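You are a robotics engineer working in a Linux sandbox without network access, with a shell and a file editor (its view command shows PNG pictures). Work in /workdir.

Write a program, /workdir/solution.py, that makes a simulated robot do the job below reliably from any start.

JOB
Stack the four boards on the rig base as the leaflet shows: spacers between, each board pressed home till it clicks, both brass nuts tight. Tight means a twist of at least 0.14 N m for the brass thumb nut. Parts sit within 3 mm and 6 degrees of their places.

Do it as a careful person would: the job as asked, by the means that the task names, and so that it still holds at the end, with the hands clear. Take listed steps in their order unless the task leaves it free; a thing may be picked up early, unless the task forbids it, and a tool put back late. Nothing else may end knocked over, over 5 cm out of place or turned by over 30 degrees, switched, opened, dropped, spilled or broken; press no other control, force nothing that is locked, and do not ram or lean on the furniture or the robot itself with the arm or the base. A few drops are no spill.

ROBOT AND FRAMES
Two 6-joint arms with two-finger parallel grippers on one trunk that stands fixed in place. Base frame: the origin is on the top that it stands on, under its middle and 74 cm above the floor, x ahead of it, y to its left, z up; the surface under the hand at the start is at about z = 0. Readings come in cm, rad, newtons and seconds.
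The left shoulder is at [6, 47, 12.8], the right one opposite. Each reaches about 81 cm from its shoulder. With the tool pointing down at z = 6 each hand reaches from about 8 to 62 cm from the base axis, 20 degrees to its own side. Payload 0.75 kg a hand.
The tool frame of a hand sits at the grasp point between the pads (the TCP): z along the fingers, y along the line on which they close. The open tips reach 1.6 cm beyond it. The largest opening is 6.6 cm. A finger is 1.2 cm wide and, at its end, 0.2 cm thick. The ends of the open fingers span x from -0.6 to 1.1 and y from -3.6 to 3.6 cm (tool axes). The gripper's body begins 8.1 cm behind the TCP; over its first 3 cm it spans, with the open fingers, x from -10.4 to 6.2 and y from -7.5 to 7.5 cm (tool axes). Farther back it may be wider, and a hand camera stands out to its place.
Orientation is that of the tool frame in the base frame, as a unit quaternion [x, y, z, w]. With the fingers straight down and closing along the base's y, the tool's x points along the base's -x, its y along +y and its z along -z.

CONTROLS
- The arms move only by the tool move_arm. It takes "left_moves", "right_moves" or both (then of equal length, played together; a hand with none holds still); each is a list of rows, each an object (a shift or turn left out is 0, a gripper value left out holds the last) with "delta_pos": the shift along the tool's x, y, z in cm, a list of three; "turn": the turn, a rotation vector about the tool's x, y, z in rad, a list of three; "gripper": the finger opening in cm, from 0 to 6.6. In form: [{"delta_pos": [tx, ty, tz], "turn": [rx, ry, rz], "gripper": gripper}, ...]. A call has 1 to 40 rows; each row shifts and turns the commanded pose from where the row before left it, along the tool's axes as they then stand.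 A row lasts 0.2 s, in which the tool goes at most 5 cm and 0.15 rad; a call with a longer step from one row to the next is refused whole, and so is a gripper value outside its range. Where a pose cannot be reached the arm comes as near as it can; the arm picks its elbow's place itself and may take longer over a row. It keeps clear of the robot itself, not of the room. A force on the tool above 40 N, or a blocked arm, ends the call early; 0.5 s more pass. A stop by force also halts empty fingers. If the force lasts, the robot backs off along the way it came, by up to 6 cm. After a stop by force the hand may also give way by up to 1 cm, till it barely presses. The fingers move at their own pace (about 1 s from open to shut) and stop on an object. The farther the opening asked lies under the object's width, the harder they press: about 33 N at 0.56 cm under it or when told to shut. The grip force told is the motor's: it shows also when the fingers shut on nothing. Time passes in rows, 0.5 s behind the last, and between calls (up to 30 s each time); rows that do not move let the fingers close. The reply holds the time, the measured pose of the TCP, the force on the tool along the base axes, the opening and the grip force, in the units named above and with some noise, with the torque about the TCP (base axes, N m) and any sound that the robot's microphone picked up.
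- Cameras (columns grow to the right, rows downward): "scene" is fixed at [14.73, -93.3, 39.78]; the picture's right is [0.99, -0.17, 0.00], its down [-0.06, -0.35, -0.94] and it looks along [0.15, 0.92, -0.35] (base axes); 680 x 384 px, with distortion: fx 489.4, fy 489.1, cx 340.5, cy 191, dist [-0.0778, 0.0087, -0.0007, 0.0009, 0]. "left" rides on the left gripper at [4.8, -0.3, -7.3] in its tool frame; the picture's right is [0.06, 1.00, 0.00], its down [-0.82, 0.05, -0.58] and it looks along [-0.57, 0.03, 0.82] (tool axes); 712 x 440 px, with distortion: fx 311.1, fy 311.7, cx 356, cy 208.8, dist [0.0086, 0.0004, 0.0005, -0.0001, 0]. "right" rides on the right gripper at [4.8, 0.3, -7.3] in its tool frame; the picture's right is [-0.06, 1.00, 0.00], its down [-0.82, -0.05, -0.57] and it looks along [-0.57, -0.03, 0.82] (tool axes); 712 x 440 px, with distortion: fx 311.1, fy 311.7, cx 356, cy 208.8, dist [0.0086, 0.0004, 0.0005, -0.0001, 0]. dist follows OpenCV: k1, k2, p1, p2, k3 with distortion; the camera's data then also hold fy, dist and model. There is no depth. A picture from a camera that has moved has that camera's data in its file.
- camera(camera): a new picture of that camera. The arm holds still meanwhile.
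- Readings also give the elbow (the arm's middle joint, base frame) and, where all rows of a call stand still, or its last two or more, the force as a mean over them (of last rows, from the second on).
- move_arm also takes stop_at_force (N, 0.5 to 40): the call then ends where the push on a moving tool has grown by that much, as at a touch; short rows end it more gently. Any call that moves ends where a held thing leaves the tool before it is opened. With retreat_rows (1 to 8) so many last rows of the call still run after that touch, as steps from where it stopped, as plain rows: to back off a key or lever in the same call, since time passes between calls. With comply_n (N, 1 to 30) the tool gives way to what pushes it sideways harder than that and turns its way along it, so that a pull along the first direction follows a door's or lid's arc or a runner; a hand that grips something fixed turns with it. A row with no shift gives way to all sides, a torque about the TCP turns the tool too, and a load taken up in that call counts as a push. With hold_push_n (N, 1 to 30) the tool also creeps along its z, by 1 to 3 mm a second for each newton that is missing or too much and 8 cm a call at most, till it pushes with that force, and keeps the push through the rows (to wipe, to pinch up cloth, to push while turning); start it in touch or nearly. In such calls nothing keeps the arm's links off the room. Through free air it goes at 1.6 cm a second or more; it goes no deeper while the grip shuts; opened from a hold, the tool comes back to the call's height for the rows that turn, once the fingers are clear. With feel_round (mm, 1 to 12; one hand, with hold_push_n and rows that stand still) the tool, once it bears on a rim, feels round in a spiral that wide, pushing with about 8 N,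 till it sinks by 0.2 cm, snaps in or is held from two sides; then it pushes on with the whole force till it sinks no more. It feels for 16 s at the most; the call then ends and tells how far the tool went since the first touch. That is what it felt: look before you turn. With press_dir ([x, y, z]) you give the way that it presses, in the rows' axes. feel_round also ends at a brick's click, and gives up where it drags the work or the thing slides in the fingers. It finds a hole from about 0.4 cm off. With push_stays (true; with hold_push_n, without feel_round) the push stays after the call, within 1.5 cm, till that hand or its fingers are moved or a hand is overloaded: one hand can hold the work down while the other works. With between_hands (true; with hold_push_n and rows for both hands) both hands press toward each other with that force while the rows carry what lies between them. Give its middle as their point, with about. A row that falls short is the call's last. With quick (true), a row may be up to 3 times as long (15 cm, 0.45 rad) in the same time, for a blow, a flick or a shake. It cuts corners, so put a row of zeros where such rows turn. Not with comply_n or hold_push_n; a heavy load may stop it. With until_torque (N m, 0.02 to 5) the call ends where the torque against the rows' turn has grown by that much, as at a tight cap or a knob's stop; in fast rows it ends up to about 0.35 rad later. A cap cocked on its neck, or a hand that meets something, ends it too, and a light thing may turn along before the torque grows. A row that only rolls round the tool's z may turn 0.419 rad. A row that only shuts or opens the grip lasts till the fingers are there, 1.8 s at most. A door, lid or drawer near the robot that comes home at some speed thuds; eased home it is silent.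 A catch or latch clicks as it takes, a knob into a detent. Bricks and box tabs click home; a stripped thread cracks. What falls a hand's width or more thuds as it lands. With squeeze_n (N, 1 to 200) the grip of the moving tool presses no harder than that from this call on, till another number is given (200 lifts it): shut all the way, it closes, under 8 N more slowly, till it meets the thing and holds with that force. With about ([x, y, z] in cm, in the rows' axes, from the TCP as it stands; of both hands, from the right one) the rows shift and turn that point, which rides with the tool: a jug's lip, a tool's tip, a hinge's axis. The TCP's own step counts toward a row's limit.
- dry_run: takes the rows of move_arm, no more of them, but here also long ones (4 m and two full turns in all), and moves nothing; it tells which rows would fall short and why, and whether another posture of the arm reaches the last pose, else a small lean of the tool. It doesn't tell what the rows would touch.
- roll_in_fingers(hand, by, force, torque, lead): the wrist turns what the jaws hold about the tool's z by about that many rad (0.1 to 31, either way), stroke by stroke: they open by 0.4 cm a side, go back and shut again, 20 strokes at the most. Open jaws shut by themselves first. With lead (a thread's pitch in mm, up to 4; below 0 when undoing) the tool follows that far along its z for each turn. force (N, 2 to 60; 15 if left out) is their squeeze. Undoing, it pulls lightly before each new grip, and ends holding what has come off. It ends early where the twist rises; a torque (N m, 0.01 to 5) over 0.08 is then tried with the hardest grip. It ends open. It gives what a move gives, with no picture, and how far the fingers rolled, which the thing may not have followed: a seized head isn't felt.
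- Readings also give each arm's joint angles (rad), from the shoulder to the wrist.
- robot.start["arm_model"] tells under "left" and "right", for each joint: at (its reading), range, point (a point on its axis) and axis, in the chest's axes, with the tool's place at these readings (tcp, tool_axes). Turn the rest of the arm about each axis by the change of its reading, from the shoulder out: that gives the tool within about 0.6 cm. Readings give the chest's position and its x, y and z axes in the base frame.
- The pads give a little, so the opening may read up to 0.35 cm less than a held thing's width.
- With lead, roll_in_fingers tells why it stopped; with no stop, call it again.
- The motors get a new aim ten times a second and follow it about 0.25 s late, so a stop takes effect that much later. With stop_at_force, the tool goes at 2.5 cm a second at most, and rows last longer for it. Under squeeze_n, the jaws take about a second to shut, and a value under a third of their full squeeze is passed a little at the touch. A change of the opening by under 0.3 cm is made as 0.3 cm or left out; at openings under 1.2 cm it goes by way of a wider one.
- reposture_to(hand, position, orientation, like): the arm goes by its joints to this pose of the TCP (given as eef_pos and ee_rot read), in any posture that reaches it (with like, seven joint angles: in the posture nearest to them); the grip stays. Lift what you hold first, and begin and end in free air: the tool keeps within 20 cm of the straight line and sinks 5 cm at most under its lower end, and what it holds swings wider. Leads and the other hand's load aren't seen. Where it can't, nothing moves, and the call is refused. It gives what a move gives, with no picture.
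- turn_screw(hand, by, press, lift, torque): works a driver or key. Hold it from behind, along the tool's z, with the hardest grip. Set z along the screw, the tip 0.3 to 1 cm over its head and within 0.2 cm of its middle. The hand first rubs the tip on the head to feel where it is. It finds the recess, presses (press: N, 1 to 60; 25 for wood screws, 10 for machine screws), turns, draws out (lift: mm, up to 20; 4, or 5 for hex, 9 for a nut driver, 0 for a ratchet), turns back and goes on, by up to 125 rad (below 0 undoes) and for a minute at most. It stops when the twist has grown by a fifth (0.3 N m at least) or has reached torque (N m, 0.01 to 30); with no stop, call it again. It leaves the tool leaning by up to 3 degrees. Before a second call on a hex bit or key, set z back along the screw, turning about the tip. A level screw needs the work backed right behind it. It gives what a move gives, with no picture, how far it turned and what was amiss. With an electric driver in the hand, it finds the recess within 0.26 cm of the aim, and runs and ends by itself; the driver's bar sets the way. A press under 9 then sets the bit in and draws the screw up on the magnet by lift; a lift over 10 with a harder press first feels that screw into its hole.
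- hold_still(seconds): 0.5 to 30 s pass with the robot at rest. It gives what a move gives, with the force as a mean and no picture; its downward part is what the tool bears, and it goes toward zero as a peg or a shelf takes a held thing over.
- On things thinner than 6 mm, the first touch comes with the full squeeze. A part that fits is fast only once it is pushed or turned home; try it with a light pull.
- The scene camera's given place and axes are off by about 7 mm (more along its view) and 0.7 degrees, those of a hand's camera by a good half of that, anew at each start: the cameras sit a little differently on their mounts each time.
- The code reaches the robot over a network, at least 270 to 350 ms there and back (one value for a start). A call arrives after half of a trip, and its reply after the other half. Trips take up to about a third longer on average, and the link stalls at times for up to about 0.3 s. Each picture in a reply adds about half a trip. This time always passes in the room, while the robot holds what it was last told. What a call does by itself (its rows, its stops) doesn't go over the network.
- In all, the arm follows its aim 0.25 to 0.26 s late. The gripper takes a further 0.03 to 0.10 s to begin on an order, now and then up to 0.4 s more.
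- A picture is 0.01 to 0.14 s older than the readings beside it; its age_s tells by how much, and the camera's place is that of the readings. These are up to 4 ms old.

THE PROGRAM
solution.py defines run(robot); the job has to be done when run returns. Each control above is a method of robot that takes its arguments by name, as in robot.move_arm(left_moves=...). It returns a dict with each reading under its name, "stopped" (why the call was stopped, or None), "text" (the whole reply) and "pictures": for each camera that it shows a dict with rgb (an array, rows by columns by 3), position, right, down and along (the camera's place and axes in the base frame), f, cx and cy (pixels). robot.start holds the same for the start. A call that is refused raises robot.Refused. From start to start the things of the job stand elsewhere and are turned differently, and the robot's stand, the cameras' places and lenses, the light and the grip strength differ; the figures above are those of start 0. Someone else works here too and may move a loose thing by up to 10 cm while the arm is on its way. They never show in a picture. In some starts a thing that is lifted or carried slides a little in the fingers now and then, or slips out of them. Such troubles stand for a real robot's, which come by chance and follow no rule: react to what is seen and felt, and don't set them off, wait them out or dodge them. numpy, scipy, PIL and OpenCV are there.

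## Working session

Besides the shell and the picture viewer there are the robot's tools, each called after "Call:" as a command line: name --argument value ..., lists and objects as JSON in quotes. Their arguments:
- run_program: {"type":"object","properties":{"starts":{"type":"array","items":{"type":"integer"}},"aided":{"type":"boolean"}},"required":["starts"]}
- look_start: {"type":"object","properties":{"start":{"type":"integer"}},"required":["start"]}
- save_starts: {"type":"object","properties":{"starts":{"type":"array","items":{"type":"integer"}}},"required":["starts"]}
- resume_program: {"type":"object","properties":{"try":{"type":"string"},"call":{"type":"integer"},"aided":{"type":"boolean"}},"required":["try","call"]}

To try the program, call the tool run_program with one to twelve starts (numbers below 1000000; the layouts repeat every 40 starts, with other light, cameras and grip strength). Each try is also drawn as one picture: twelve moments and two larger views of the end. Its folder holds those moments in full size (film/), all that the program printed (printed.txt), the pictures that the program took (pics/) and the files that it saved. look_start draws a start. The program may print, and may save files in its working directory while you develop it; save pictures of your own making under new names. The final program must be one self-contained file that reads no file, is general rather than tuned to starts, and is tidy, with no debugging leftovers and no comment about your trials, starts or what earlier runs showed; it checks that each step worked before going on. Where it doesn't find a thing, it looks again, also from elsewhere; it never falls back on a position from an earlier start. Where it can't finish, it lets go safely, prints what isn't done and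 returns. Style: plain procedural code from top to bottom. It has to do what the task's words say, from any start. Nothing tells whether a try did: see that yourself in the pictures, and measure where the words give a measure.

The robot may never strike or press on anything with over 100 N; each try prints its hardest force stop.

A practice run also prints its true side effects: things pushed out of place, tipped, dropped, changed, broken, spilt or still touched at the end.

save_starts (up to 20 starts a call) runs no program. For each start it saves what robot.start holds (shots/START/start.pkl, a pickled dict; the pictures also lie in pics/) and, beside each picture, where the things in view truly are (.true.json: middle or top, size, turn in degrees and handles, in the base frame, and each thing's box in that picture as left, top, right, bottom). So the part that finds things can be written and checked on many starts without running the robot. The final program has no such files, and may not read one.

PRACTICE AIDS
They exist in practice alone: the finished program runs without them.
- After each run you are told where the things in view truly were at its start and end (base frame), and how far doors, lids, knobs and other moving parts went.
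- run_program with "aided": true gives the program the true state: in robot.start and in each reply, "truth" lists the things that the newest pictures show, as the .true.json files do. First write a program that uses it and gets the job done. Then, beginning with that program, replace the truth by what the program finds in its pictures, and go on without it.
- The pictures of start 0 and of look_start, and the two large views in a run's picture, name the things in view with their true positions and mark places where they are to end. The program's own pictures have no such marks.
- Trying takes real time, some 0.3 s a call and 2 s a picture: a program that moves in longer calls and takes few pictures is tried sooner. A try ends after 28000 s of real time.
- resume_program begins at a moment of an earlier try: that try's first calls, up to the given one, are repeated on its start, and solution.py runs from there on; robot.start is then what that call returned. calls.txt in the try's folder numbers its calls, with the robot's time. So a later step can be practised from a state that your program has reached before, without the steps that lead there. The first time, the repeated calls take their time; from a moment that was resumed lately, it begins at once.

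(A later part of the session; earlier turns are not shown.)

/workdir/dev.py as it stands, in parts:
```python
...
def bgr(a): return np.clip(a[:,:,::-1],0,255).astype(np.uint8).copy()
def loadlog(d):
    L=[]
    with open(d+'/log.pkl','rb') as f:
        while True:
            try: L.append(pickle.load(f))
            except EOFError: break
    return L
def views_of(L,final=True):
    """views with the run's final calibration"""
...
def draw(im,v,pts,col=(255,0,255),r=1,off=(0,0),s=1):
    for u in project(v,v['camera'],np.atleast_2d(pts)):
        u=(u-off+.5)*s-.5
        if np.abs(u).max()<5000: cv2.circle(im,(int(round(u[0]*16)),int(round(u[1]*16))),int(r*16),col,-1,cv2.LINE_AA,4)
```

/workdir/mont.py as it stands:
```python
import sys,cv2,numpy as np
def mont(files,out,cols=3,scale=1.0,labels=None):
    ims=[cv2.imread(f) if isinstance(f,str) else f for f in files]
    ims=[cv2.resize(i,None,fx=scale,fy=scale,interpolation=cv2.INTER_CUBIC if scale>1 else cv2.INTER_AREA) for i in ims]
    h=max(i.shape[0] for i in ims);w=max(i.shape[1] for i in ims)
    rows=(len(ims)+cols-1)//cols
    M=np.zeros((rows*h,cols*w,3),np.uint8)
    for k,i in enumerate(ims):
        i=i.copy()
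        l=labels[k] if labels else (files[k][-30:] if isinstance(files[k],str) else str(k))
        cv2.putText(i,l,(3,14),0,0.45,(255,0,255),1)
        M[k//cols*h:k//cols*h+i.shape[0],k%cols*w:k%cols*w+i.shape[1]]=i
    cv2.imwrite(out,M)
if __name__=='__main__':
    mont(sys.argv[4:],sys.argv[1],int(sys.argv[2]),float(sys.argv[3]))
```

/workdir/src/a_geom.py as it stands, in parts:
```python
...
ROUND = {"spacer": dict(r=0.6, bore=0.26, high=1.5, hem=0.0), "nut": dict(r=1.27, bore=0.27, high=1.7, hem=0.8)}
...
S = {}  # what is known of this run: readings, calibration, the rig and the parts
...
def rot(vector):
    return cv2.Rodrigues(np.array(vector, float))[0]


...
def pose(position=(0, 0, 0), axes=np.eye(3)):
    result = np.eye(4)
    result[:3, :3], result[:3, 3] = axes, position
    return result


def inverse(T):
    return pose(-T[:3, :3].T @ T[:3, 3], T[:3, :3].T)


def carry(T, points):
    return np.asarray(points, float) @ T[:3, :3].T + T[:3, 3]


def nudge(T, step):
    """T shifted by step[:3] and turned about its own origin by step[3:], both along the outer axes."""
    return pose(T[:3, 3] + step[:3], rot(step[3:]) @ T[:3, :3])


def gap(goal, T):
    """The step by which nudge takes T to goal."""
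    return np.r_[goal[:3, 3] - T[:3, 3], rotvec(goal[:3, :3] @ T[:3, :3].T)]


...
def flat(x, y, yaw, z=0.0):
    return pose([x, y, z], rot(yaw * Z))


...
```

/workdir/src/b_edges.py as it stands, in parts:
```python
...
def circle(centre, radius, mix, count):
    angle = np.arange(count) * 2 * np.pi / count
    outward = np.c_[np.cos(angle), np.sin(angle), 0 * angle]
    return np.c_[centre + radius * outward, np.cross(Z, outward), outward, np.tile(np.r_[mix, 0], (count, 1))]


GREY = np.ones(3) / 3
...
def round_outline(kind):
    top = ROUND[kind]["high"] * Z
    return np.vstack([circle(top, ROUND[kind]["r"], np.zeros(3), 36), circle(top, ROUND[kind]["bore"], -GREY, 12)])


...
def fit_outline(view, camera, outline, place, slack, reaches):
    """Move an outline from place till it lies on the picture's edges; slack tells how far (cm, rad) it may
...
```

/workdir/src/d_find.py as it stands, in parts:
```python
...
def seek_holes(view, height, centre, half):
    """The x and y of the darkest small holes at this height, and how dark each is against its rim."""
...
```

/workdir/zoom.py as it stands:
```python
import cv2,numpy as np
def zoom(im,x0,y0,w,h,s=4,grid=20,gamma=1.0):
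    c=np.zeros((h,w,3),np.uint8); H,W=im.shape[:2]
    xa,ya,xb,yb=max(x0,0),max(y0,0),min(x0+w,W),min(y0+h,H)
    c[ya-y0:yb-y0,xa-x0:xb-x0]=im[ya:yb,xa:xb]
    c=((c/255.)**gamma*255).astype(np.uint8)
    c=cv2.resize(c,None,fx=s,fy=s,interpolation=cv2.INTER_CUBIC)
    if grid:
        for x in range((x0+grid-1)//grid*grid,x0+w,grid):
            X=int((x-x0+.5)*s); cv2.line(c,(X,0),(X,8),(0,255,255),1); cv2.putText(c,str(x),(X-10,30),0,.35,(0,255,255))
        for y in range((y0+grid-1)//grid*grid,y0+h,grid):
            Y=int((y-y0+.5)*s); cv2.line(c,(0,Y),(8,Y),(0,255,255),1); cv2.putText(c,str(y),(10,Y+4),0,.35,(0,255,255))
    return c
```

View /workdir/tmp/a.png

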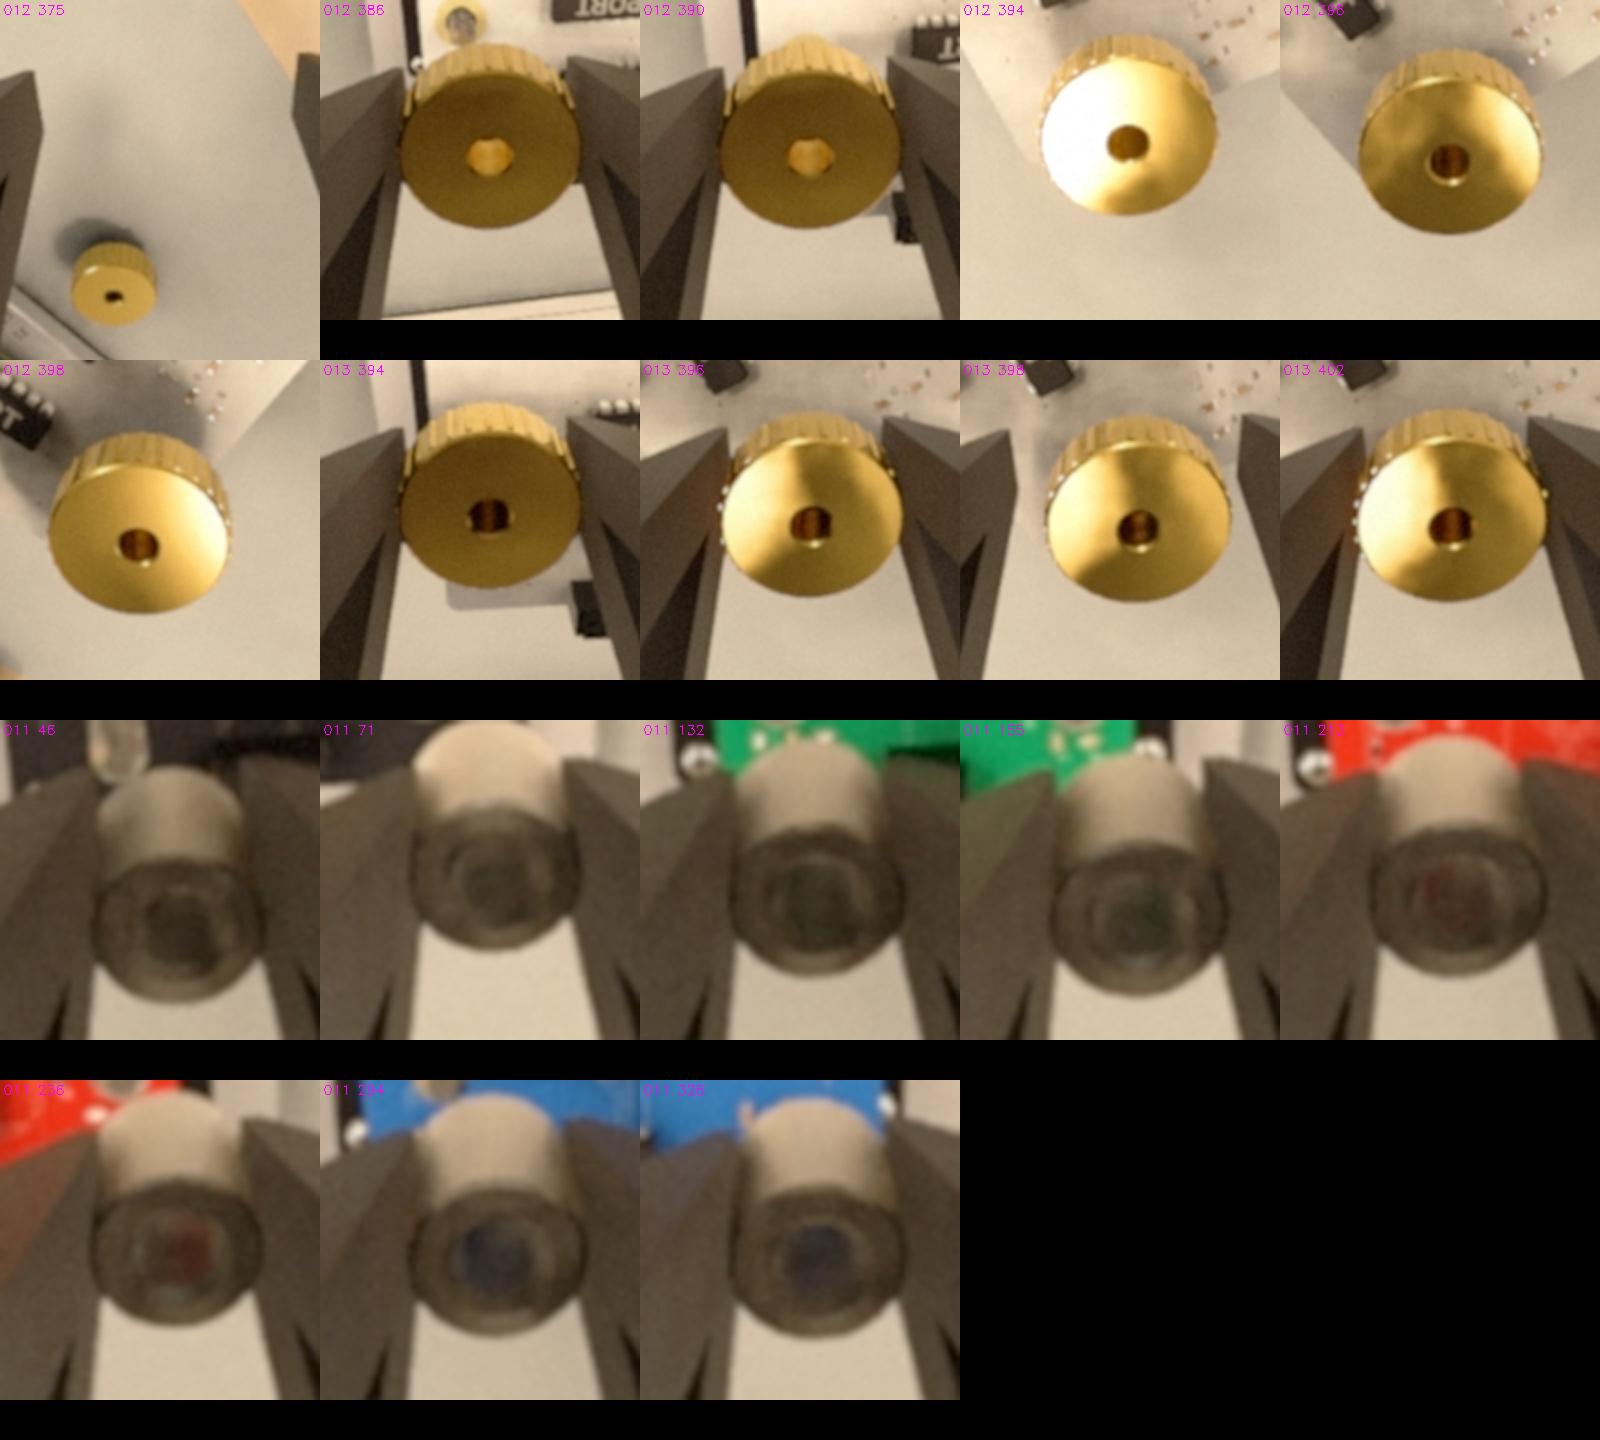

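```bash
cd /workdir; cat > tmp/t23.py <<'E'
import sys; sys.path.insert(0,'/workdir')
from dev import *
L=loadlog('runs/011_start0')
for e in L:
    if e[0]=='call' and e[1] in (119,121,122,198,200,201,275,277,278,369,371,372): print(e[1],e[4]['right_eef_pos'],e[4]['right_wrist_force'],e[4]['right_opening'])
ims=[];lab=[]
for d,ns in (('012',(394,396,398,400,403)),('013',(394,396,398,402,404,408)),('014',(408,414))):
    L=loadlog(f'runs/{d}_start0'); V=views_of(L,False)
    for v in V:
        if v['n'] in ns:
            S.update(v['S'])
            foot=8.9; near=v['tool'][:3,3]
            holes,dep=seek_holes(v,foot+1.7,near,2.2)
            fits=[fit_outline(v,v['camera'],round_outline('nut'),flat(x,y,0,foot),[.2,.2,.25,0,0,0],(5,3,2,2)) for x,y in holes[:4]]
            if not fits: print('none'); continue
            f=max(fits,key=lambda f:f[2]); t=[t for e in L if e[0]=='call' and e[1]==v['n'] for t in e[4]['truth'] if t['name']=='brass thumb nut' and t['centre'][2]>5][0]
            print(d,v['n'],dep[:3],round(f[1],2),f[2],f[0][:3,3],'truth',carry(S['own'],t['centre'])-[0,0,.85],'in tool',carry(inverse(v['tool']),f[0][:3,3]))
            im=zoom(bgr(v['rgb']),290,100,160,160,2,0,.7); draw(im,v,carry(f[0],np.vstack([round_outline('nut')[:,:3],circle(.8*Z,1.27,GREY,36)[:,:3]])),off=(290,100),s=2,r=1.2); ims.append(im); lab.append(f"{d} {v['n']}")
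mont(ims,'tmp/a.png',5,1,lab)
E
python3 tmp/t23.py
```

```text
119 [35.52, -21.21, 4.62] [-10.4, -5.3, 27.9] 5.51
121 [36.02, -21.21, 4.61] [-8.2, -7.1, 23.2] 6.6
122 [35.24, -21.49, 11.49] [0.6, -0.1, -4.5] 6.6
198 [35.47, -21.3, 6.15] [-5.9, -2.8, 28.7] 5.54
200 [35.52, -21.61, 4.81] [0.4, 0.8, 3.1] 6.6
201 [35.72, -21.44, 13.13] [0.0, 0.0, -5.0] 6.6
275 [35.46, -21.41, 7.89] [-3.9, -1.0, 26.7] 5.51
277 [35.55, -21.74, 6.5] [0.4, 1.1, 3.3] 6.6
278 [35.55, -21.33, 13.0] [1.3, 0.8, -4.1] 6.6
369 [35.46, -21.27, 9.62] [-3.3, -2.4, 27.7] 5.51
371 [35.43, -21.56, 8.06] [0.2, 0.3, 3.5] 6.6
372 [35.45, -21.16, 13.15] [0.1, -0.4, -4.3] 6.6
012 394 [0.95 0.38 0.38] 0.69 33 [ 34.63 -26.53   8.87] truth [ 34.67 -26.38   9.05] in tool [-0.33 -0.05  2.73]
012 396 [0.68 0.52 0.52] 0.77 37 [ 34.66 -26.4    9.05] truth [ 34.67 -26.38   9.05] in tool [-0.27  0.01  2.18]
012 398 [0.82 0.54 0.52] 0.77 37 [ 34.55 -26.41   8.99] truth [ 34.67 -26.38   9.05] in tool [-0.55 -0.42  2.1 ]
012 400 [0.63 0.6  0.54] 0.64 25 [ 34.36 -26.65   8.86] truth [ 34.37 -26.48   9.05] in tool [-0.3  -1.34  2.08]
012 403 [1.06 0.69 0.59] 0.95 39 [ 35.64 -27.35   8.93] truth [ 35.47 -27.29   9.05] in tool [-1.4  -1.13  4.78]
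013 394 [0.71 0.33] 0.83 29 [ 34.82 -26.3    8.98] truth [ 34.67 -26.38   9.05] in tool [-0.19 -0.06  2.26]
013 396 [0.76 0.54 0.12] 0.68 23 [ 34.63 -26.53   8.88] truth [ 34.67 -26.38   9.05] in tool [-0.45 -0.05  2.32]
013 398 [0.75 0.59 0.54] 0.75 36 [ 34.63 -26.56   8.85] truth [ 34.67 -26.38   9.05] in tool [-0.46  0.05  2.2 ]
013 402 [0.73 0.37 0.16] 0.71 24 [ 34.61 -26.52   8.77] truth [ 34.67 -26.38   8.95] in tool [-0.3  -0.06  2.02]
013 404 [0.7  0.47 0.21] 0.65 31 [ 34.66 -26.46   8.9 ] truth [ 34.67 -26.38   8.95] in tool [-0.32 -0.12  1.69]
013 408 [0.6  0.26 0.24] 0.78 25 [ 34.69 -26.29   8.95] truth [ 34.67 -26.38   8.95] in tool [-0.37 -0.05  1.32]
014 408 [0.7  0.37] 0.62 20 [ 34.61 -26.51   8.78] truth [ 34.67 -26.38   8.95] in tool [-0.29 -0.05  1.82]
014 414 [0.79 0.14] 0.66 21 [ 34.22 -26.53   8.8 ] truth [ 34.27 -26.48   8.85] in tool [ 0.02 -0.05  2.2 ]
```

View /workdir/tmp/a.png

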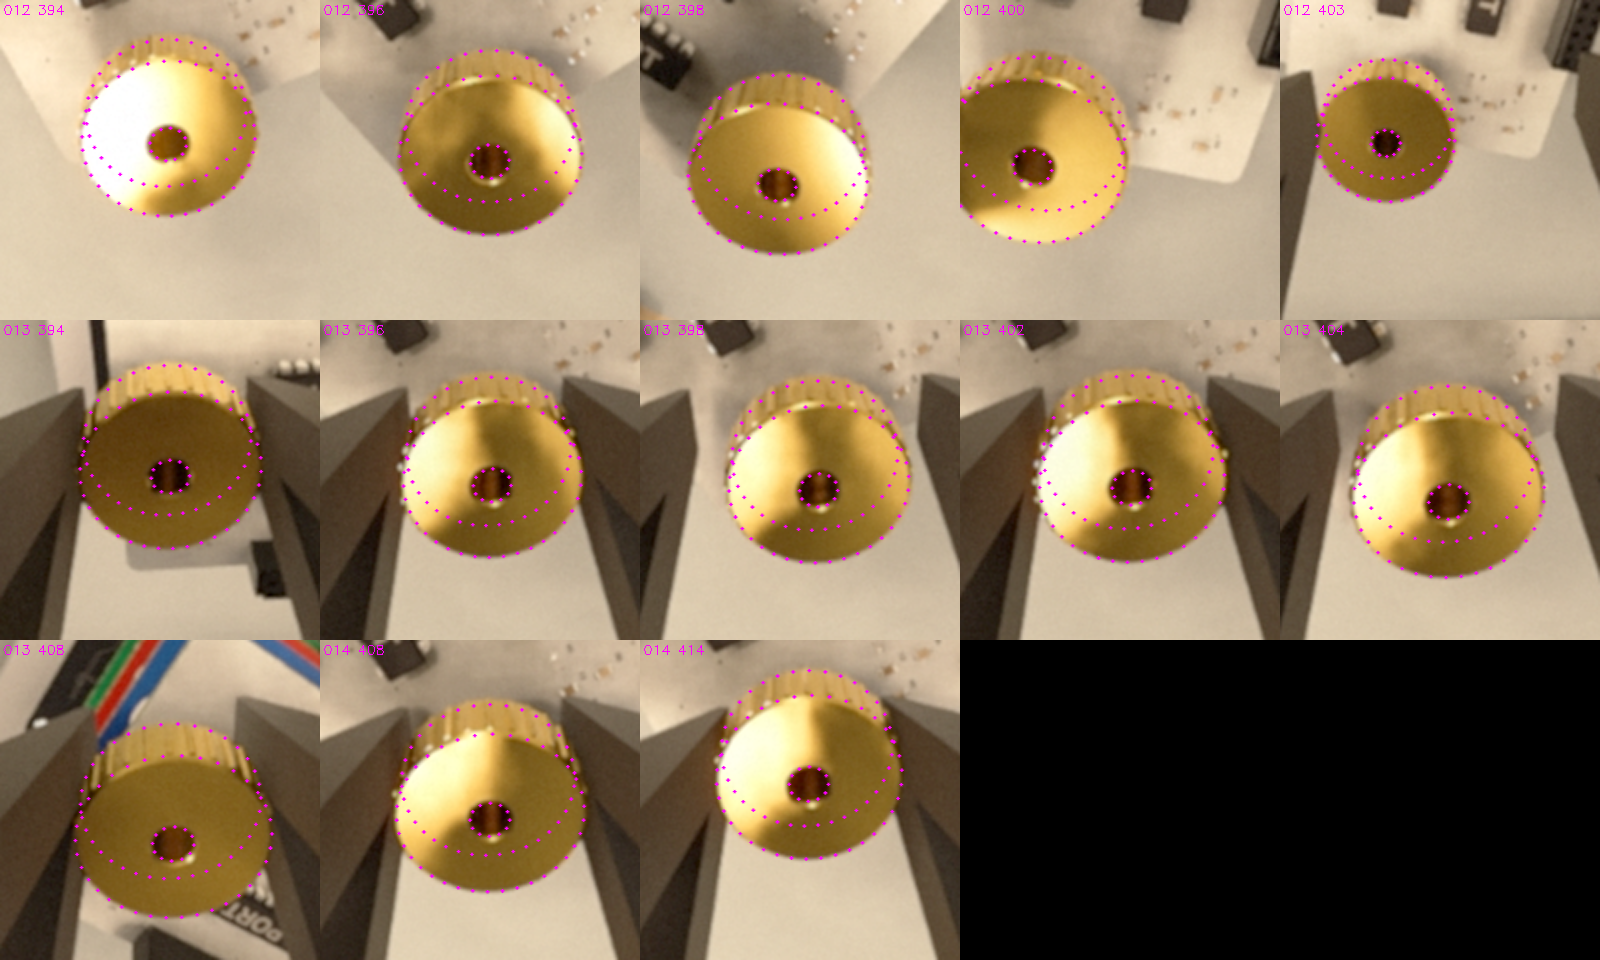

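```bash
cd /workdir; cat > tmp/t24.py <<'E'
import sys; sys.path.insert(0,'/workdir')
from dev import *
L=loadlog('runs/011_start0'); V=views_of(L,False)
ims=[];lab=[]
for v in V:
    if v['n'] in (5,7,19,116,120,123):
        ims.append(zoom(bgr(v['rgb']),160,0,400,260,2,0,.6)); lab.append(f"{v['n']}")
print([v['n'] for v in V][:20])
mont(ims,'tmp/a.png',2,1,lab)
E
python3 tmp/t24.py
```

```text
[3, 5, 7, 9, 11, 13, 15, 17, 19, 21, 23, 25, 27, 29, 31, 33, 35, 46, 53, 55]
```

View /workdir/tmp/a.png

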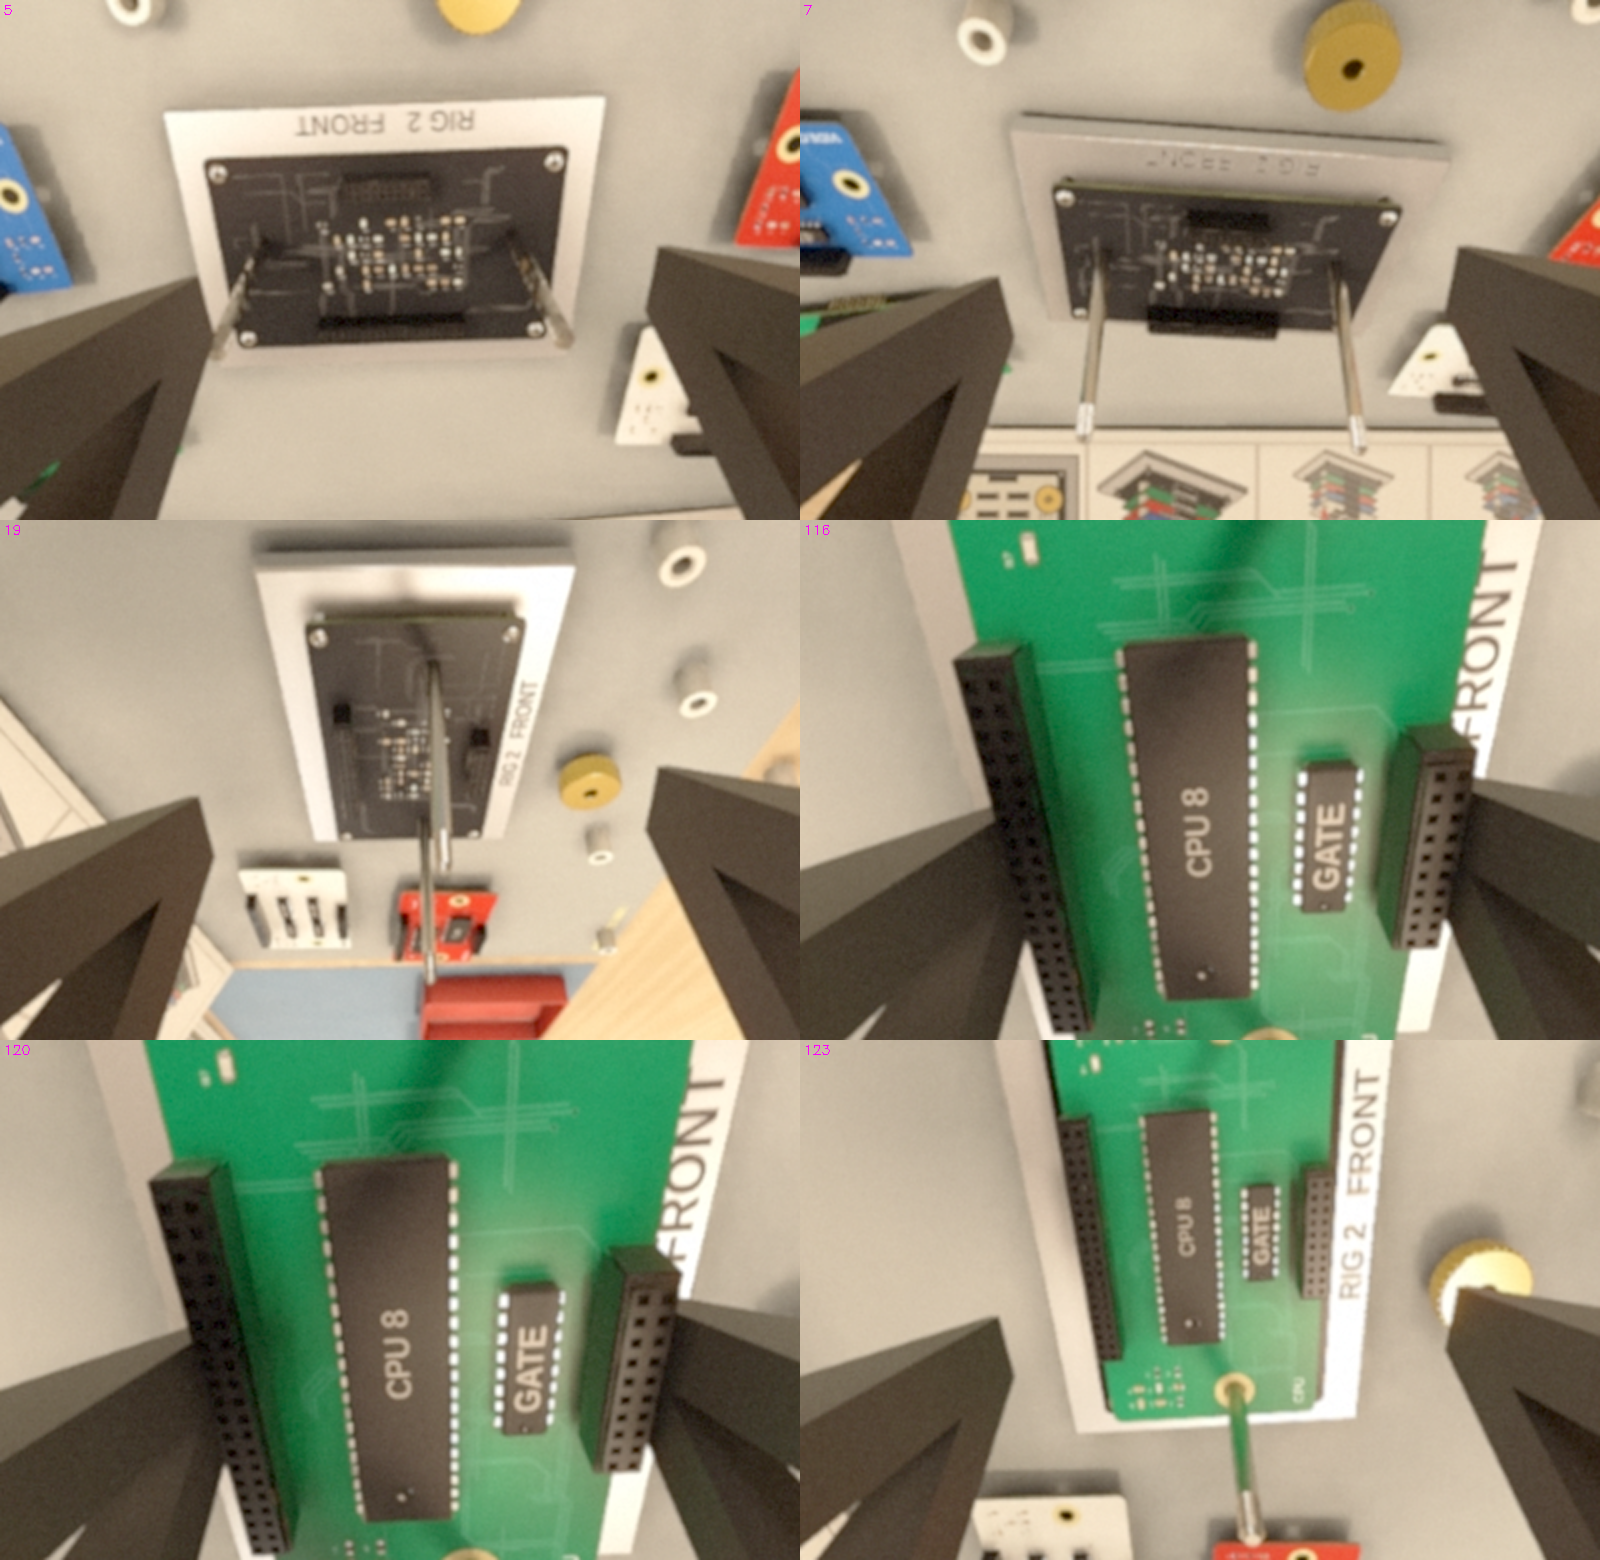

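```bash
cd /workdir; cat > tmp/t25.py <<'E'
import sys; sys.path.insert(0,'/workdir')
from dev import *
L=loadlog('runs/011_start0'); V=views_of(L,False)
T={e[1]:e[4].get('truth') for e in L if e[0]=='call'}
print(S['numbers'][:6]*57,S['numbers'][6:9],S['numbers'][9:12]*57,S['numbers'][12:]*57)
prev=None
for v in V:
    S.update(v['S'])
    if v['tag'] in('above','in') and 'own' in S:
        kind='spacer' if v['opening']<1.3 else 'board' if 5.3<v['opening']<5.7 else None
        if not kind: continue
        tt=[t for t in T[v['n']] if (t['name']=='nylon spacer' if kind=='spacer' else 'rig board' in t['name'])]
        t=min(tt,key=lambda t:np.linalg.norm(carry(S['own'],t['centre'])-v['tool'][:3,3]+Z))
        rig=[t for t in T[v['n']] if t['name']=='rig base']
        c=carry(S['own'],t['centre']); 
        print(v['n'],v['tag'],kind,'true centre in tool',carry(inverse(v['tool']),c),'true in rig',np.array(t['centre'])-(rig[0]['centre'][:2]+[0] if rig else 0),'rig own-true',(S['rig'][:2,3]-carry(S['own'],rig[0]['centre'])[:2]) if rig else '', t['tilt'])
E
python3 tmp/t25.py; grep -n "held" runs/011_start0/printed.txt | sed 's/.*array(\(\[[^]]*\]\))) held/\1 held/'
```

```text
[-0.    0.15 -0.3  -0.59  1.81 -1.59] [-0.5  -0.49  0.29] [ 0.18 -0.65 -0.04] [-0.   -0.04 -0.03 -0.09  0.25  0.  ]
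46 above spacer true centre in tool [-0.04 -0.09  1.25] true in rig [-0.6 -3.9 12.1] rig own-true [0. 0.] 2
53 above spacer true centre in tool [-0.05 -0.1   1.26] true in rig [-0.7 -4.3 10.5] rig own-true [0.   0.01] 2
55 in spacer true centre in tool [-0.04 -0.11  1.28] true in rig [-0.6 -4.2  9.8] rig own-true [0.   0.01] 1
57 in spacer true centre in tool [ 0.02 -0.09  1.3 ] true in rig [-0.6 -4.2  2.8] rig own-true [0.   0.01] 2
71 above spacer true centre in tool [ 0.22 -0.15  1.57] true in rig [-0.4  4.6 12.1] rig own-true [0.01 0.02] 1
74 above spacer true centre in tool [ 0.23 -0.14  1.58] true in rig [-0.4  4.1 10.6] rig own-true [-0.02  0.03] 0
76 in spacer true centre in tool [ 0.27 -0.14  1.56] true in rig [-0.6  4.1  9.7] rig own-true [-0.02  0.03] 1
78 in spacer true centre in tool [ 0.22 -0.06  1.48] true in rig [-0.5  4.2  2.9] rig own-true [-0.02  0.03] 0
99 above board true centre in tool [ 0.29 -0.16  0.89] true in rig [-11.6   0.   13.3] rig own-true [-0.01  0.02] 2
101 above board true centre in tool [ 0.29 -0.08  0.88] true in rig [-0.2  0.1 11.7] rig own-true [-0.01  0.02] 1
108 above board true centre in tool [ 0.35 -0.14  0.93] true in rig [ 0.  -0.2 10. ] rig own-true [-0.01  0.02] 1
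110 in board true centre in tool [ 0.3  -0.13  0.96] true in rig [ 0.3 -0.1  9.7] rig own-true [-0.01  0.02] 1
112 in board true centre in tool [ 0.33 -0.13  0.91] true in rig [0.  0.  3.9] rig own-true [-0.01  0.02] 3
114 in board true centre in tool [ 0.27 -0.16  0.95] true in rig [0.1 0.  4.9] rig own-true [-0.01  0.02] 1
116 in board true centre in tool [ 0.29 -0.14  0.86] true in rig [0.1 0.1 4. ] rig own-true [-0.11  0.02] 1
118 in board true centre in tool [ 0.3  -0.09  0.88] true in rig [0.  0.1 3.9] rig own-true [-0.11  0.02] 0
120 in board true centre in tool [ 0.32 -0.07  0.78] true in rig [0.  0.1 3.9] rig own-true [-0.11  0.02] 0
132 above spacer true centre in tool [ 0.18 -0.07  1.25] true in rig [-0.5 -4.  12.6] rig own-true [-0.04  0.06] 1
136 above spacer true centre in tool [ 0.2  -0.08  1.33] true in rig [-0.6 -4.2 10.6] rig own-true [0.01 0.04] 2
138 in spacer true centre in tool [ 0.18 -0.06  1.29] true in rig [-0.6 -4.1  9.9] rig own-true [0.01 0.04] 2
140 in spacer true centre in tool [ 0.25 -0.08  1.28] true in rig [-0.6 -4.2  4.5] rig own-true [0.01 0.04] 2
155 above spacer true centre in tool [ 0.15 -0.06  1.11] true in rig [-0.6  4.6 12.8] rig own-true [0.01 0.06] 1
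162 above spacer true centre in tool [ 0.1  -0.12  1.03] true in rig [-0.6  4.2 10.7] rig own-true [-0.04  0.07] 2
164 in spacer true centre in tool [ 0.16 -0.05  1.05] true in rig [-0.6  4.3  9.7] rig own-true [-0.04  0.07] 2
166 in spacer true centre in tool [ 0.19 -0.06  1.03] true in rig [-0.6  4.3  4.5] rig own-true [-0.04  0.07] 2
182 above board true centre in tool [ 0.29 -0.2   1.1 ] true in rig [-11.7   0.1  13.8] rig own-true [-0.    0.04] 2
184 above board true centre in tool [ 0.29 -0.16  1.03] true in rig [ 0.2 -0.1 11.6] rig own-true [-0.    0.04] 1
189 above board true centre in tool [ 0.35 -0.11  1.11] true in rig [ 0.  -0.2 10. ] rig own-true [-0.    0.04] 1
191 in board true centre in tool [ 0.27 -0.14  1.01] true in rig [0.  0.  9.2] rig own-true [-0.    0.04] 1
193 in board true centre in tool [ 0.27 -0.13  1.07] true in rig [0.  0.  6.2] rig own-true [-0.    0.04] 1
195 in board true centre in tool [ 0.29 -0.07  1.02] true in rig [0.  0.  5.4] rig own-true [-0.    0.04] 1
197 in board true centre in tool [ 0.3  -0.1   1.08] true in rig [0.  0.  5.2] rig own-true [-0.    0.04] 0
199 in board true centre in tool [ 0.34 -0.09  1.03] true in rig [0.  0.  5.2] rig own-true [-0.    0.04] 0
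213 above spacer true centre in tool [ 0.23 -0.09  1.26] true in rig [-0.5 -3.8 12.4] rig own-true [-0.02  0.03] 1
217 above spacer true centre in tool [ 0.25 -0.09  1.26] true in rig [-0.5 -4.3 10.6] rig own-true [-0.01  0.07] 0
219 in spacer true centre in tool [ 0.23 -0.03  1.23] true in rig [-0.5 -4.1  9.8] rig own-true [-0.01  0.07] 0
221 in spacer true centre in tool [ 0.23 -0.1   1.25] true in rig [-0.5 -4.2  6.2] rig own-true [-0.01  0.07] 0
236 above spacer true centre in tool [ 0.13 -0.08  1.45] true in rig [-0.7  4.5 12.5] rig own-true [0.01 0.05] 1
243 above spacer true centre in tool [ 0.14 -0.15  1.47] true in rig [-0.3  4.  10.6] rig own-true [-0.02  0.06] 0
245 in spacer true centre in tool [ 0.2  -0.15  1.47] true in rig [-0.3  4.1 10.3] rig own-true [-0.02  0.06] 0
247 in spacer true centre in tool [ 0.15 -0.08  1.39] true in rig [-0.6  4.3  6. ] rig own-true [-0.02  0.06] 0
249 in spacer true centre in tool [ 0.14 -0.04  1.49] true in rig [-0.5  4.2  6.2] rig own-true [-0.02 -0.04] 0
261 above board true centre in tool [ 0.25 -0.15  1.  ] true in rig [-11.4  -0.6  13.2] rig own-true [-0.02 -0.04] 1
263 above board true centre in tool [ 0.21 -0.19  0.98] true in rig [ 0.1  0.2 11.9] rig own-true [-0.02 -0.04] 1
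266 above board true centre in tool [ 0.25 -0.11  0.96] true in rig [ 0.  -0.3 10.1] rig own-true [-0.02 -0.04] 0
268 in board true centre in tool [ 0.18 -0.13  0.98] true in rig [ 0.  -0.1  9.2] rig own-true [-0.02 -0.04] 0
270 in board true centre in tool [ 0.21 -0.09  1.01] true in rig [ 0.  -0.1  7.8] rig own-true [-0.02 -0.04] 1
272 in board true centre in tool [ 0.25 -0.08  1.  ] true in rig [ 0.  -0.1  7. ] rig own-true [-0.02 -0.04] 1
274 in board true centre in tool [ 0.24 -0.08  1.  ] true in rig [ 0.  -0.1  7. ] rig own-true [-0.02 -0.04] 1
276 in board true centre in tool [ 0.24 -0.1   0.98] true in rig [ 0.  -0.1  7. ] rig own-true [-0.02 -0.04] 1
294 above spacer true centre in tool [ 0.34 -0.05  1.2 ] true in rig [-0.6 -3.9 12.2] rig own-true [-0.01 -0.04] 1
301 above spacer true centre in tool [ 0.25 -0.05  1.14] true in rig [-0.5 -4.2 10.8] rig own-true [ 0.02 -0.03] 1
303 in spacer true centre in tool [ 0.26 -0.07  1.21] true in rig [-0.5 -4.2  9.8] rig own-true [ 0.02 -0.03] 1
305 in spacer true centre in tool [ 0.29 -0.12  1.14] true in rig [-0.6 -4.3  7.9] rig own-true [ 0.02 -0.03] 1
326 above spacer true centre in tool [ 0.24 -0.06  1.21] true in rig [-0.4  4.  12.4] rig own-true [ 0.01 -0.02] 0
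333 above spacer true centre in tool [ 0.24 -0.05  1.23] true in rig [-0.7  4.1 10.7] rig own-true [-0.01 -0.04] 0
335 in spacer true centre in tool [ 0.21 -0.08  1.2 ] true in rig [-0.6  4.1  9.9] rig own-true [-0.01 -0.04] 0
337 in spacer true centre in tool [ 0.17 -0.03  1.2 ] true in rig [-0.5  4.2  7.8] rig own-true [-0.01 -0.04] 0
353 above board true centre in tool [ 0.29 -0.14  1.18] true in rig [-11.8  -0.2  13.7] rig own-true [-0.02 -0.02] 2
355 above board true centre in tool [ 0.27 -0.11  1.18] true in rig [-0.2  0.  11.6] rig own-true [-0.02 -0.02] 1
362 above board true centre in tool [ 0.33 -0.1   1.21] true in rig [ 0.1 -0.1 10. ] rig own-true [-0.02 -0.02] 1
364 in board true centre in tool [ 0.28 -0.12  1.17] true in rig [ 0.  -0.1  9.1] rig own-true [-0.02 -0.02] 1
366 in board true centre in tool [ 0.29 -0.1   1.1 ] true in rig [ 0.  -0.1  8.8] rig own-true [-0.02 -0.02] 1
368 in board true centre in tool [ 0.36 -0.11  1.12] true in rig [ 0.  -0.1  8.6] rig own-true [-0.02 -0.02] 0
370 in board true centre in tool [ 0.25 -0.09  1.08] true in rig [0.  0.  8.6] rig own-true [-0.02 -0.02] 0
[-0.06, -0.06,  0.  , -0.  , -0.02, -0.  ] held [-0.02 -0.06  1.96]
[-0.03,  0.06, -0.02,  0.  ,  0.  , -0.  ] held [0.48 0.   2.17]
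[-0.04,  0.  ,  0.01, -0.01,  0.  , -0.  ] held [ 0.24 -0.06  0.8 ]
21:feel n 111 rigframe [-0.12  0.48  4.73] open 5.51 gf 32.9 F [-1.9, -1.8, -1.2] stop stopped in row 3 (right hand): it sank and bears again, or is held from two sides; the commanded pose is now the measured one {'the right tool went since the first touch': [-0.35, 0.16, -5.87], 'stopped in row 3 (right hand)': 'it sank and bears again, or is held from two sides; the commanded pose is now the measured one'}
[-0.05, -0.06, -0.01, -0.  ,  0.04,  0.  ] held [ 0.26 -0.06  2.01]
[-0.07, -0.06, -0.03, -0.  ,  0.04,  0.  ] held [ 0.26 -0.06  1.76]
[-0.,  0., -0.,  0.,  0., -0.] held [ 0.23 -0.06  0.92]
[-0.07, -0.07, -0.01, -0.  ,  0.04,  0.  ] held [0.4 0.  1.9]
[-0.06, -0.05, -0.01, -0.  ,  0.05,  0.  ] held [0.36 0.   2.11]
74:feel n 246 rigframe [-0.4   4.32  7.35] open 1.04 gf 33.0 F [-1.3, -1.4, 0.7] stop stopped in row 3 (right hand): it sank and bears again, or is held from two sides; the commanded pose is now the measured one {'the right tool went since the first touch': [-0.33, 0.17, -4.38], 'stopped in row 3 (right hand)': 'it sank and bears again, or is held from two sides; the commanded pose is now the measured one'}
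[-0.,  0., -0.,  0.,  0., -0.] held [ 0.17 -0.06  0.85]
[-0.11, -0.05, -0.01, -0.  , -0.02, -0.  ] held [ 0.28 -0.05  1.87]
[-0.13, -0.05,  0.03,  0.  ,  0.  , -0.  ] held [ 0.22 -0.05  1.98]
[ 0.01,  0.01, -0.02,  0.01, -0.  ,  0.  ] held [ 0.26 -0.06  0.99]
```

```bash
cd /workdir; cat > tmp/t26.py <<'E'
import sys; sys.path.insert(0,'/workdir')
from dev import *
def held_outline(kind,eye):
    size=ROUND[kind]
    rim=circle(size['high']*Z,size['r'],np.zeros(3),48); hem=circle(size['hem']*Z,size['r'],np.zeros(3),48)
    toward=eye[:2]/np.linalg.norm(eye[:2])
    parts=[rim[np.abs(rim[:,6:8]@toward)>.55],hem[hem[:,6:8]@toward>.55]]
    if kind=='nut': parts.append(circle(size['high']*Z,size['bore'],np.zeros(3),12))
    return np.vstack(parts)
def track2(v,kind,held,slack):
    camera=inverse(v['tool'])@v['camera']; o=held_outline(kind,carry(inverse(held),camera[:3,3]))
    fits=[fit_outline(v,camera,o,nudge(held,np.r_[dx,0,0,0,0,0]),slack,(4,3,2,2)) for dx in np.arange(-.6,.61,.15)]
    return max(fits,key=lambda f:f[2]),o,camera,[f[2] for f in fits]
ims=[];lab=[];E=[]
for d in ('011','012'):
  L=loadlog(f'runs/{d}_start0'); V=views_of(L,False)
  T={e[1]:e[4].get('truth') for e in L if e[0]=='call'}
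  H=iter([1.96,2.19,2.02,1.79,1.9,2.11,1.88,1.95]); lastn=0
  for v in V:
    S.update(v['S'])
    kind='spacer' if v['opening']<1.3 else 'nut' if v['opening']<2.5 else None
    if v['tag'] in('above','in') and kind:
        if v['n']-lastn>12: z=next(H) if kind=='spacer' else 2.09
        lastn=v['n']
        tt=[t for t in T[v['n']] if t['name']==('nylon spacer' if kind=='spacer' else 'brass thumb nut')]
        t=min(tt,key=lambda t:np.linalg.norm(carry(S['own'],t['centre'])-v['tool'][:3,3]+Z))
        c=carry(inverse(v['tool']),carry(S['own'],t['centre']))
        held=pose([.35 if kind=='spacer' else 0,0,z],rot(np.pi*Y)); t0=time.time()
        f,o,cam,cs=track2(v,kind,held,[.3,.1,.1,.01,.05,0])
        cen=carry(f[0],ROUND[kind]['high']/2*Z); E.append(cen-c)
        print(v['n'],kind,round(f[1],2),f[2],len(o),'err',cen-c,'tilt',gap(f[0],held)[3:]*57,cs,round(time.time()-t0,2))
        if v['tag']=='above':
            im=zoom(bgr(v['rgb']),310,100,120,120,2,0,.7); draw(im,dict(v,camera=cam),carry(f[0],o[:,:3]),off=(310,100),s=2,r=.8); ims.append(im); lab.append(f"{v['n']}")
print(np.mean(E,0),np.std(E,0))
mont(ims,'tmp/a.png',6,1,lab)
E
python3 tmp/t26.py
```

```text
46 spacer 0.89 31 48 err [-0.03  0.04  0.09] tilt [-0.11  0.28  0.  ] [10, 31, 31, 9, 13, 9, 11, 10, 8] 0.09
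53 spacer 0.88 30 48 err [-0.02  0.04  0.08] tilt [-0.05  0.23  0.  ] [9, 29, 30, 15, 12, 7, 13, 13, 11] 0.09
55 spacer 0.85 29 48 err [-0.02  0.06  0.04] tilt [-0.16 -0.32 -0.  ] [7, 29, 29, 13, 10, 8, 14, 11, 11] 0.09
57 spacer 0.74 25 48 err [-0.08  0.03 -0.01] tilt [-0.09  1.9   0.  ] [10, 25, 25, 9, 7, 10, 11, 0, 0] 0.07
60 nut 0.25 13 60 err [ -6.34  -6.68 -11.39] tilt [-0.09 -0.31 -0.  ] [0, 8, 4, 0, 5, 5, 6, 10, 13] 0.08
71 spacer 0.72 21 48 err [ 0.18  0.07 -0.3 ] tilt [ 0.04 -3.32  0.  ] [9, 8, 7, 0, 16, 21, 11, 5, 11] 0.08
74 spacer 0.77 23 48 err [ 0.14  0.08 -0.27] tilt [-0.15 -2.97 -0.  ] [9, 0, 7, 0, 16, 23, 12, 0, 10] 0.07
76 spacer 0.73 22 48 err [ 0.13  0.07 -0.29] tilt [-0.09 -3.35 -0.  ] [5, 0, 11, 0, 16, 22, 8, 3, 10] 0.07
78 spacer 0.67 20 48 err [ 0.13 -0.02 -0.22] tilt [-0.34  2.15  0.  ] [13, 11, 6, 8, 20, 20, 8, 0, 12] 0.08
81 nut 0.18 9 60 err [ -8.15   1.61 -11.23] tilt [-0.03 -0.53 -0.  ] [5, 9, 0, 0, 0, 0, 7, 9, 7] 0.07
132 spacer 0.75 24 48 err [-0.04  0.01  0.14] tilt [-0.12  0.82  0.  ] [7, 9, 24, 24, 13, 7, 7, 7, 11] 0.08
136 spacer 0.91 29 48 err [-0.07  0.02  0.06] tilt [-0.06  0.14  0.  ] [8, 9, 28, 29, 11, 7, 12, 8, 9] 0.08
138 spacer 0.94 30 48 err [-0.04  0.01  0.1 ] tilt [-0.31  0.34  0.  ] [13, 9, 30, 30, 9, 8, 11, 6, 9] 0.09
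140 spacer 0.67 22 48 err [-0.11  0.02  0.04] tilt [ 0.1   2.37 -0.  ] [5, 9, 22, 17, 6, 5, 11, 0, 0] 0.07
143 nut 0.19 10 60 err [ -7.46  -6.76 -10.75] tilt [-0.06 -0.22 -0.  ] [4, 8, 5, 6, 8, 9, 5, 10, 8] 0.09
155 spacer 0.85 28 48 err [-0.04 -0.    0.08] tilt [ 0.07  0.27 -0.  ] [10, 24, 28, 15, 10, 8, 16, 7, 6] 0.09
162 spacer 0.85 29 48 err [-0.01  0.07  0.18] tilt [-0.12 -0.25 -0.  ] [8, 25, 29, 12, 10, 17, 16, 8, 6] 0.09
164 spacer 0.91 31 48 err [-0.06 -0.    0.15] tilt [-0.19  0.4   0.  ] [15, 27, 31, 10, 11, 13, 15, 12, 7] 0.09
166 spacer 0.66 23 48 err [-0.2   0.02  0.4 ] tilt [ 0.03  3.27 -0.  ] [12, 23, 18, 13, 9, 18, 8, 13, 11] 0.09
169 nut 0.16 8 60 err [ -8.41   1.75 -10.42] tilt [ 0.07  2.71 -0.  ] [8, 5, 7, 4, 5, 8, 8, 6, 6] 0.09
213 spacer 0.91 29 48 err [-0.03  0.03  0.03] tilt [-0.05  0.71  0.  ] [7, 6, 29, 29, 11, 10, 12, 15, 9] 0.09
217 spacer 0.88 28 48 err [-0.06  0.02  0.04] tilt [ 0.07  0.44 -0.  ] [0, 11, 28, 28, 10, 9, 13, 14, 8] 0.08
219 spacer 0.94 30 48 err [-0.03 -0.03  0.07] tilt [-0.26  0.79  0.  ] [0, 12, 30, 30, 29, 11, 7, 12, 7] 0.08
221 spacer 0.84 26 48 err [-0.    0.06  0.02] tilt [-0.03  4.79  0.  ] [11, 12, 16, 26, 19, 0, 0, 7, 6] 0.08
224 nut 0.17 9 60 err [ -8.33  -6.93 -11.13] tilt [-0.06 -2.67 -0.  ] [9, 6, 8, 7, 6, 5, 6, 9, 9] 0.09
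236 spacer 0.94 30 48 err [0.02 0.03 0.05] tilt [ 0.1   1.22 -0.  ] [0, 7, 0, 30, 22, 9, 11, 10, 10] 0.07
243 spacer 0.91 29 48 err [0.01 0.1  0.03] tilt [-0.06  0.75  0.  ] [0, 5, 0, 29, 23, 10, 12, 7, 12] 0.07
245 spacer 0.84 27 48 err [-0.04  0.09  0.03] tilt [-0.08  0.74  0.  ] [0, 8, 0, 27, 23, 10, 13, 7, 9] 0.07
247 spacer 0.66 21 48 err [ 0.06  0.02 -0.07] tilt [ 0.01  1.9  -0.  ] [8, 12, 9, 21, 17, 8, 0, 9, 0] 0.08
249 spacer 0.73 22 48 err [ 0.17 -0.05 -0.26] tilt [-0.04  3.22  0.  ] [15, 7, 11, 15, 22, 6, 0, 9, 8] 0.08
252 nut 0.15 8 60 err [ -8.17   1.62 -11.36] tilt [ 0.06  0.46 -0.  ] [0, 8, 0, 8, 5, 0, 5, 7, 8] 0.08
294 spacer 0.75 24 48 err [-0.06 -0.01 -0.06] tilt [-0.2 -0.8 -0. ] [12, 0, 10, 19, 24, 8, 13, 12, 13] 0.08
301 spacer 0.69 22 48 err [ 0.02 -0.01 -0.05] tilt [-0.1   1.87  0.  ] [0, 0, 9, 22, 22, 11, 9, 7, 10] 0.07
303 spacer 0.79 27 48 err [-0.01  0.03 -0.08] tilt [ 0.02  1.85 -0.  ] [8, 9, 10, 27, 27, 14, 9, 19, 19] 0.09
305 spacer 0.75 24 48 err [-0.01  0.05 -0.07] tilt [-0.06  2.12  0.  ] [12, 10, 7, 24, 24, 8, 6, 11, 11] 0.09
308 nut 0.27 14 60 err [ -6.69  -6.99 -11.29] tilt [ 0.03  0.34 -0.  ] [7, 8, 7, 6, 7, 7, 10, 8, 14] 0.09
326 spacer 0.94 30 48 err [-0.05  0.    0.07] tilt [ 0.1  0.5 -0. ] [0, 10, 7, 30, 30, 12, 10, 9, 9] 0.08
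333 spacer 0.73 24 48 err [-0.03 -0.01 -0.03] tilt [-0.08  0.08  0.  ] [0, 7, 11, 23, 24, 11, 8, 15, 12] 0.07
335 spacer 0.79 27 48 err [ 0.02 -0.   -0.07] tilt [-0.02 -0.07  0.  ] [11, 10, 8, 27, 24, 14, 9, 18, 12] 0.09
337 spacer 0.59 19 48 err [ 0.08 -0.02 -0.09] tilt [ 0.13 -0.11  0.  ] [0, 11, 16, 19, 16, 11, 6, 10, 3] 0.08
340 nut 0.18 9 60 err [ -7.1    1.54 -11.22] tilt [0.   1.39 0.  ] [6, 0, 7, 5, 5, 8, 9, 6, 9] 0.08
386 nut 0.77 41 60 err [-0.04  0.08 -0.04] tilt [-0.13  1.75  0.  ] [7, 10, 39, 41, 35, 10, 6, 6, 10] 0.09
390 nut 0.7 37 60 err [-0.02 -0.01  0.01] tilt [-0.15  1.98  0.  ] [10, 12, 9, 37, 26, 6, 7, 5, 0] 0.09
392 nut 0.7 37 60 err [-0.03  0.03 -0.05] tilt [-0.06  1.6   0.  ] [11, 12, 11, 37, 30, 11, 4, 5, 4] 0.09
[-1.38 -0.45 -2.02] [2.94 2.07 4.28]
```

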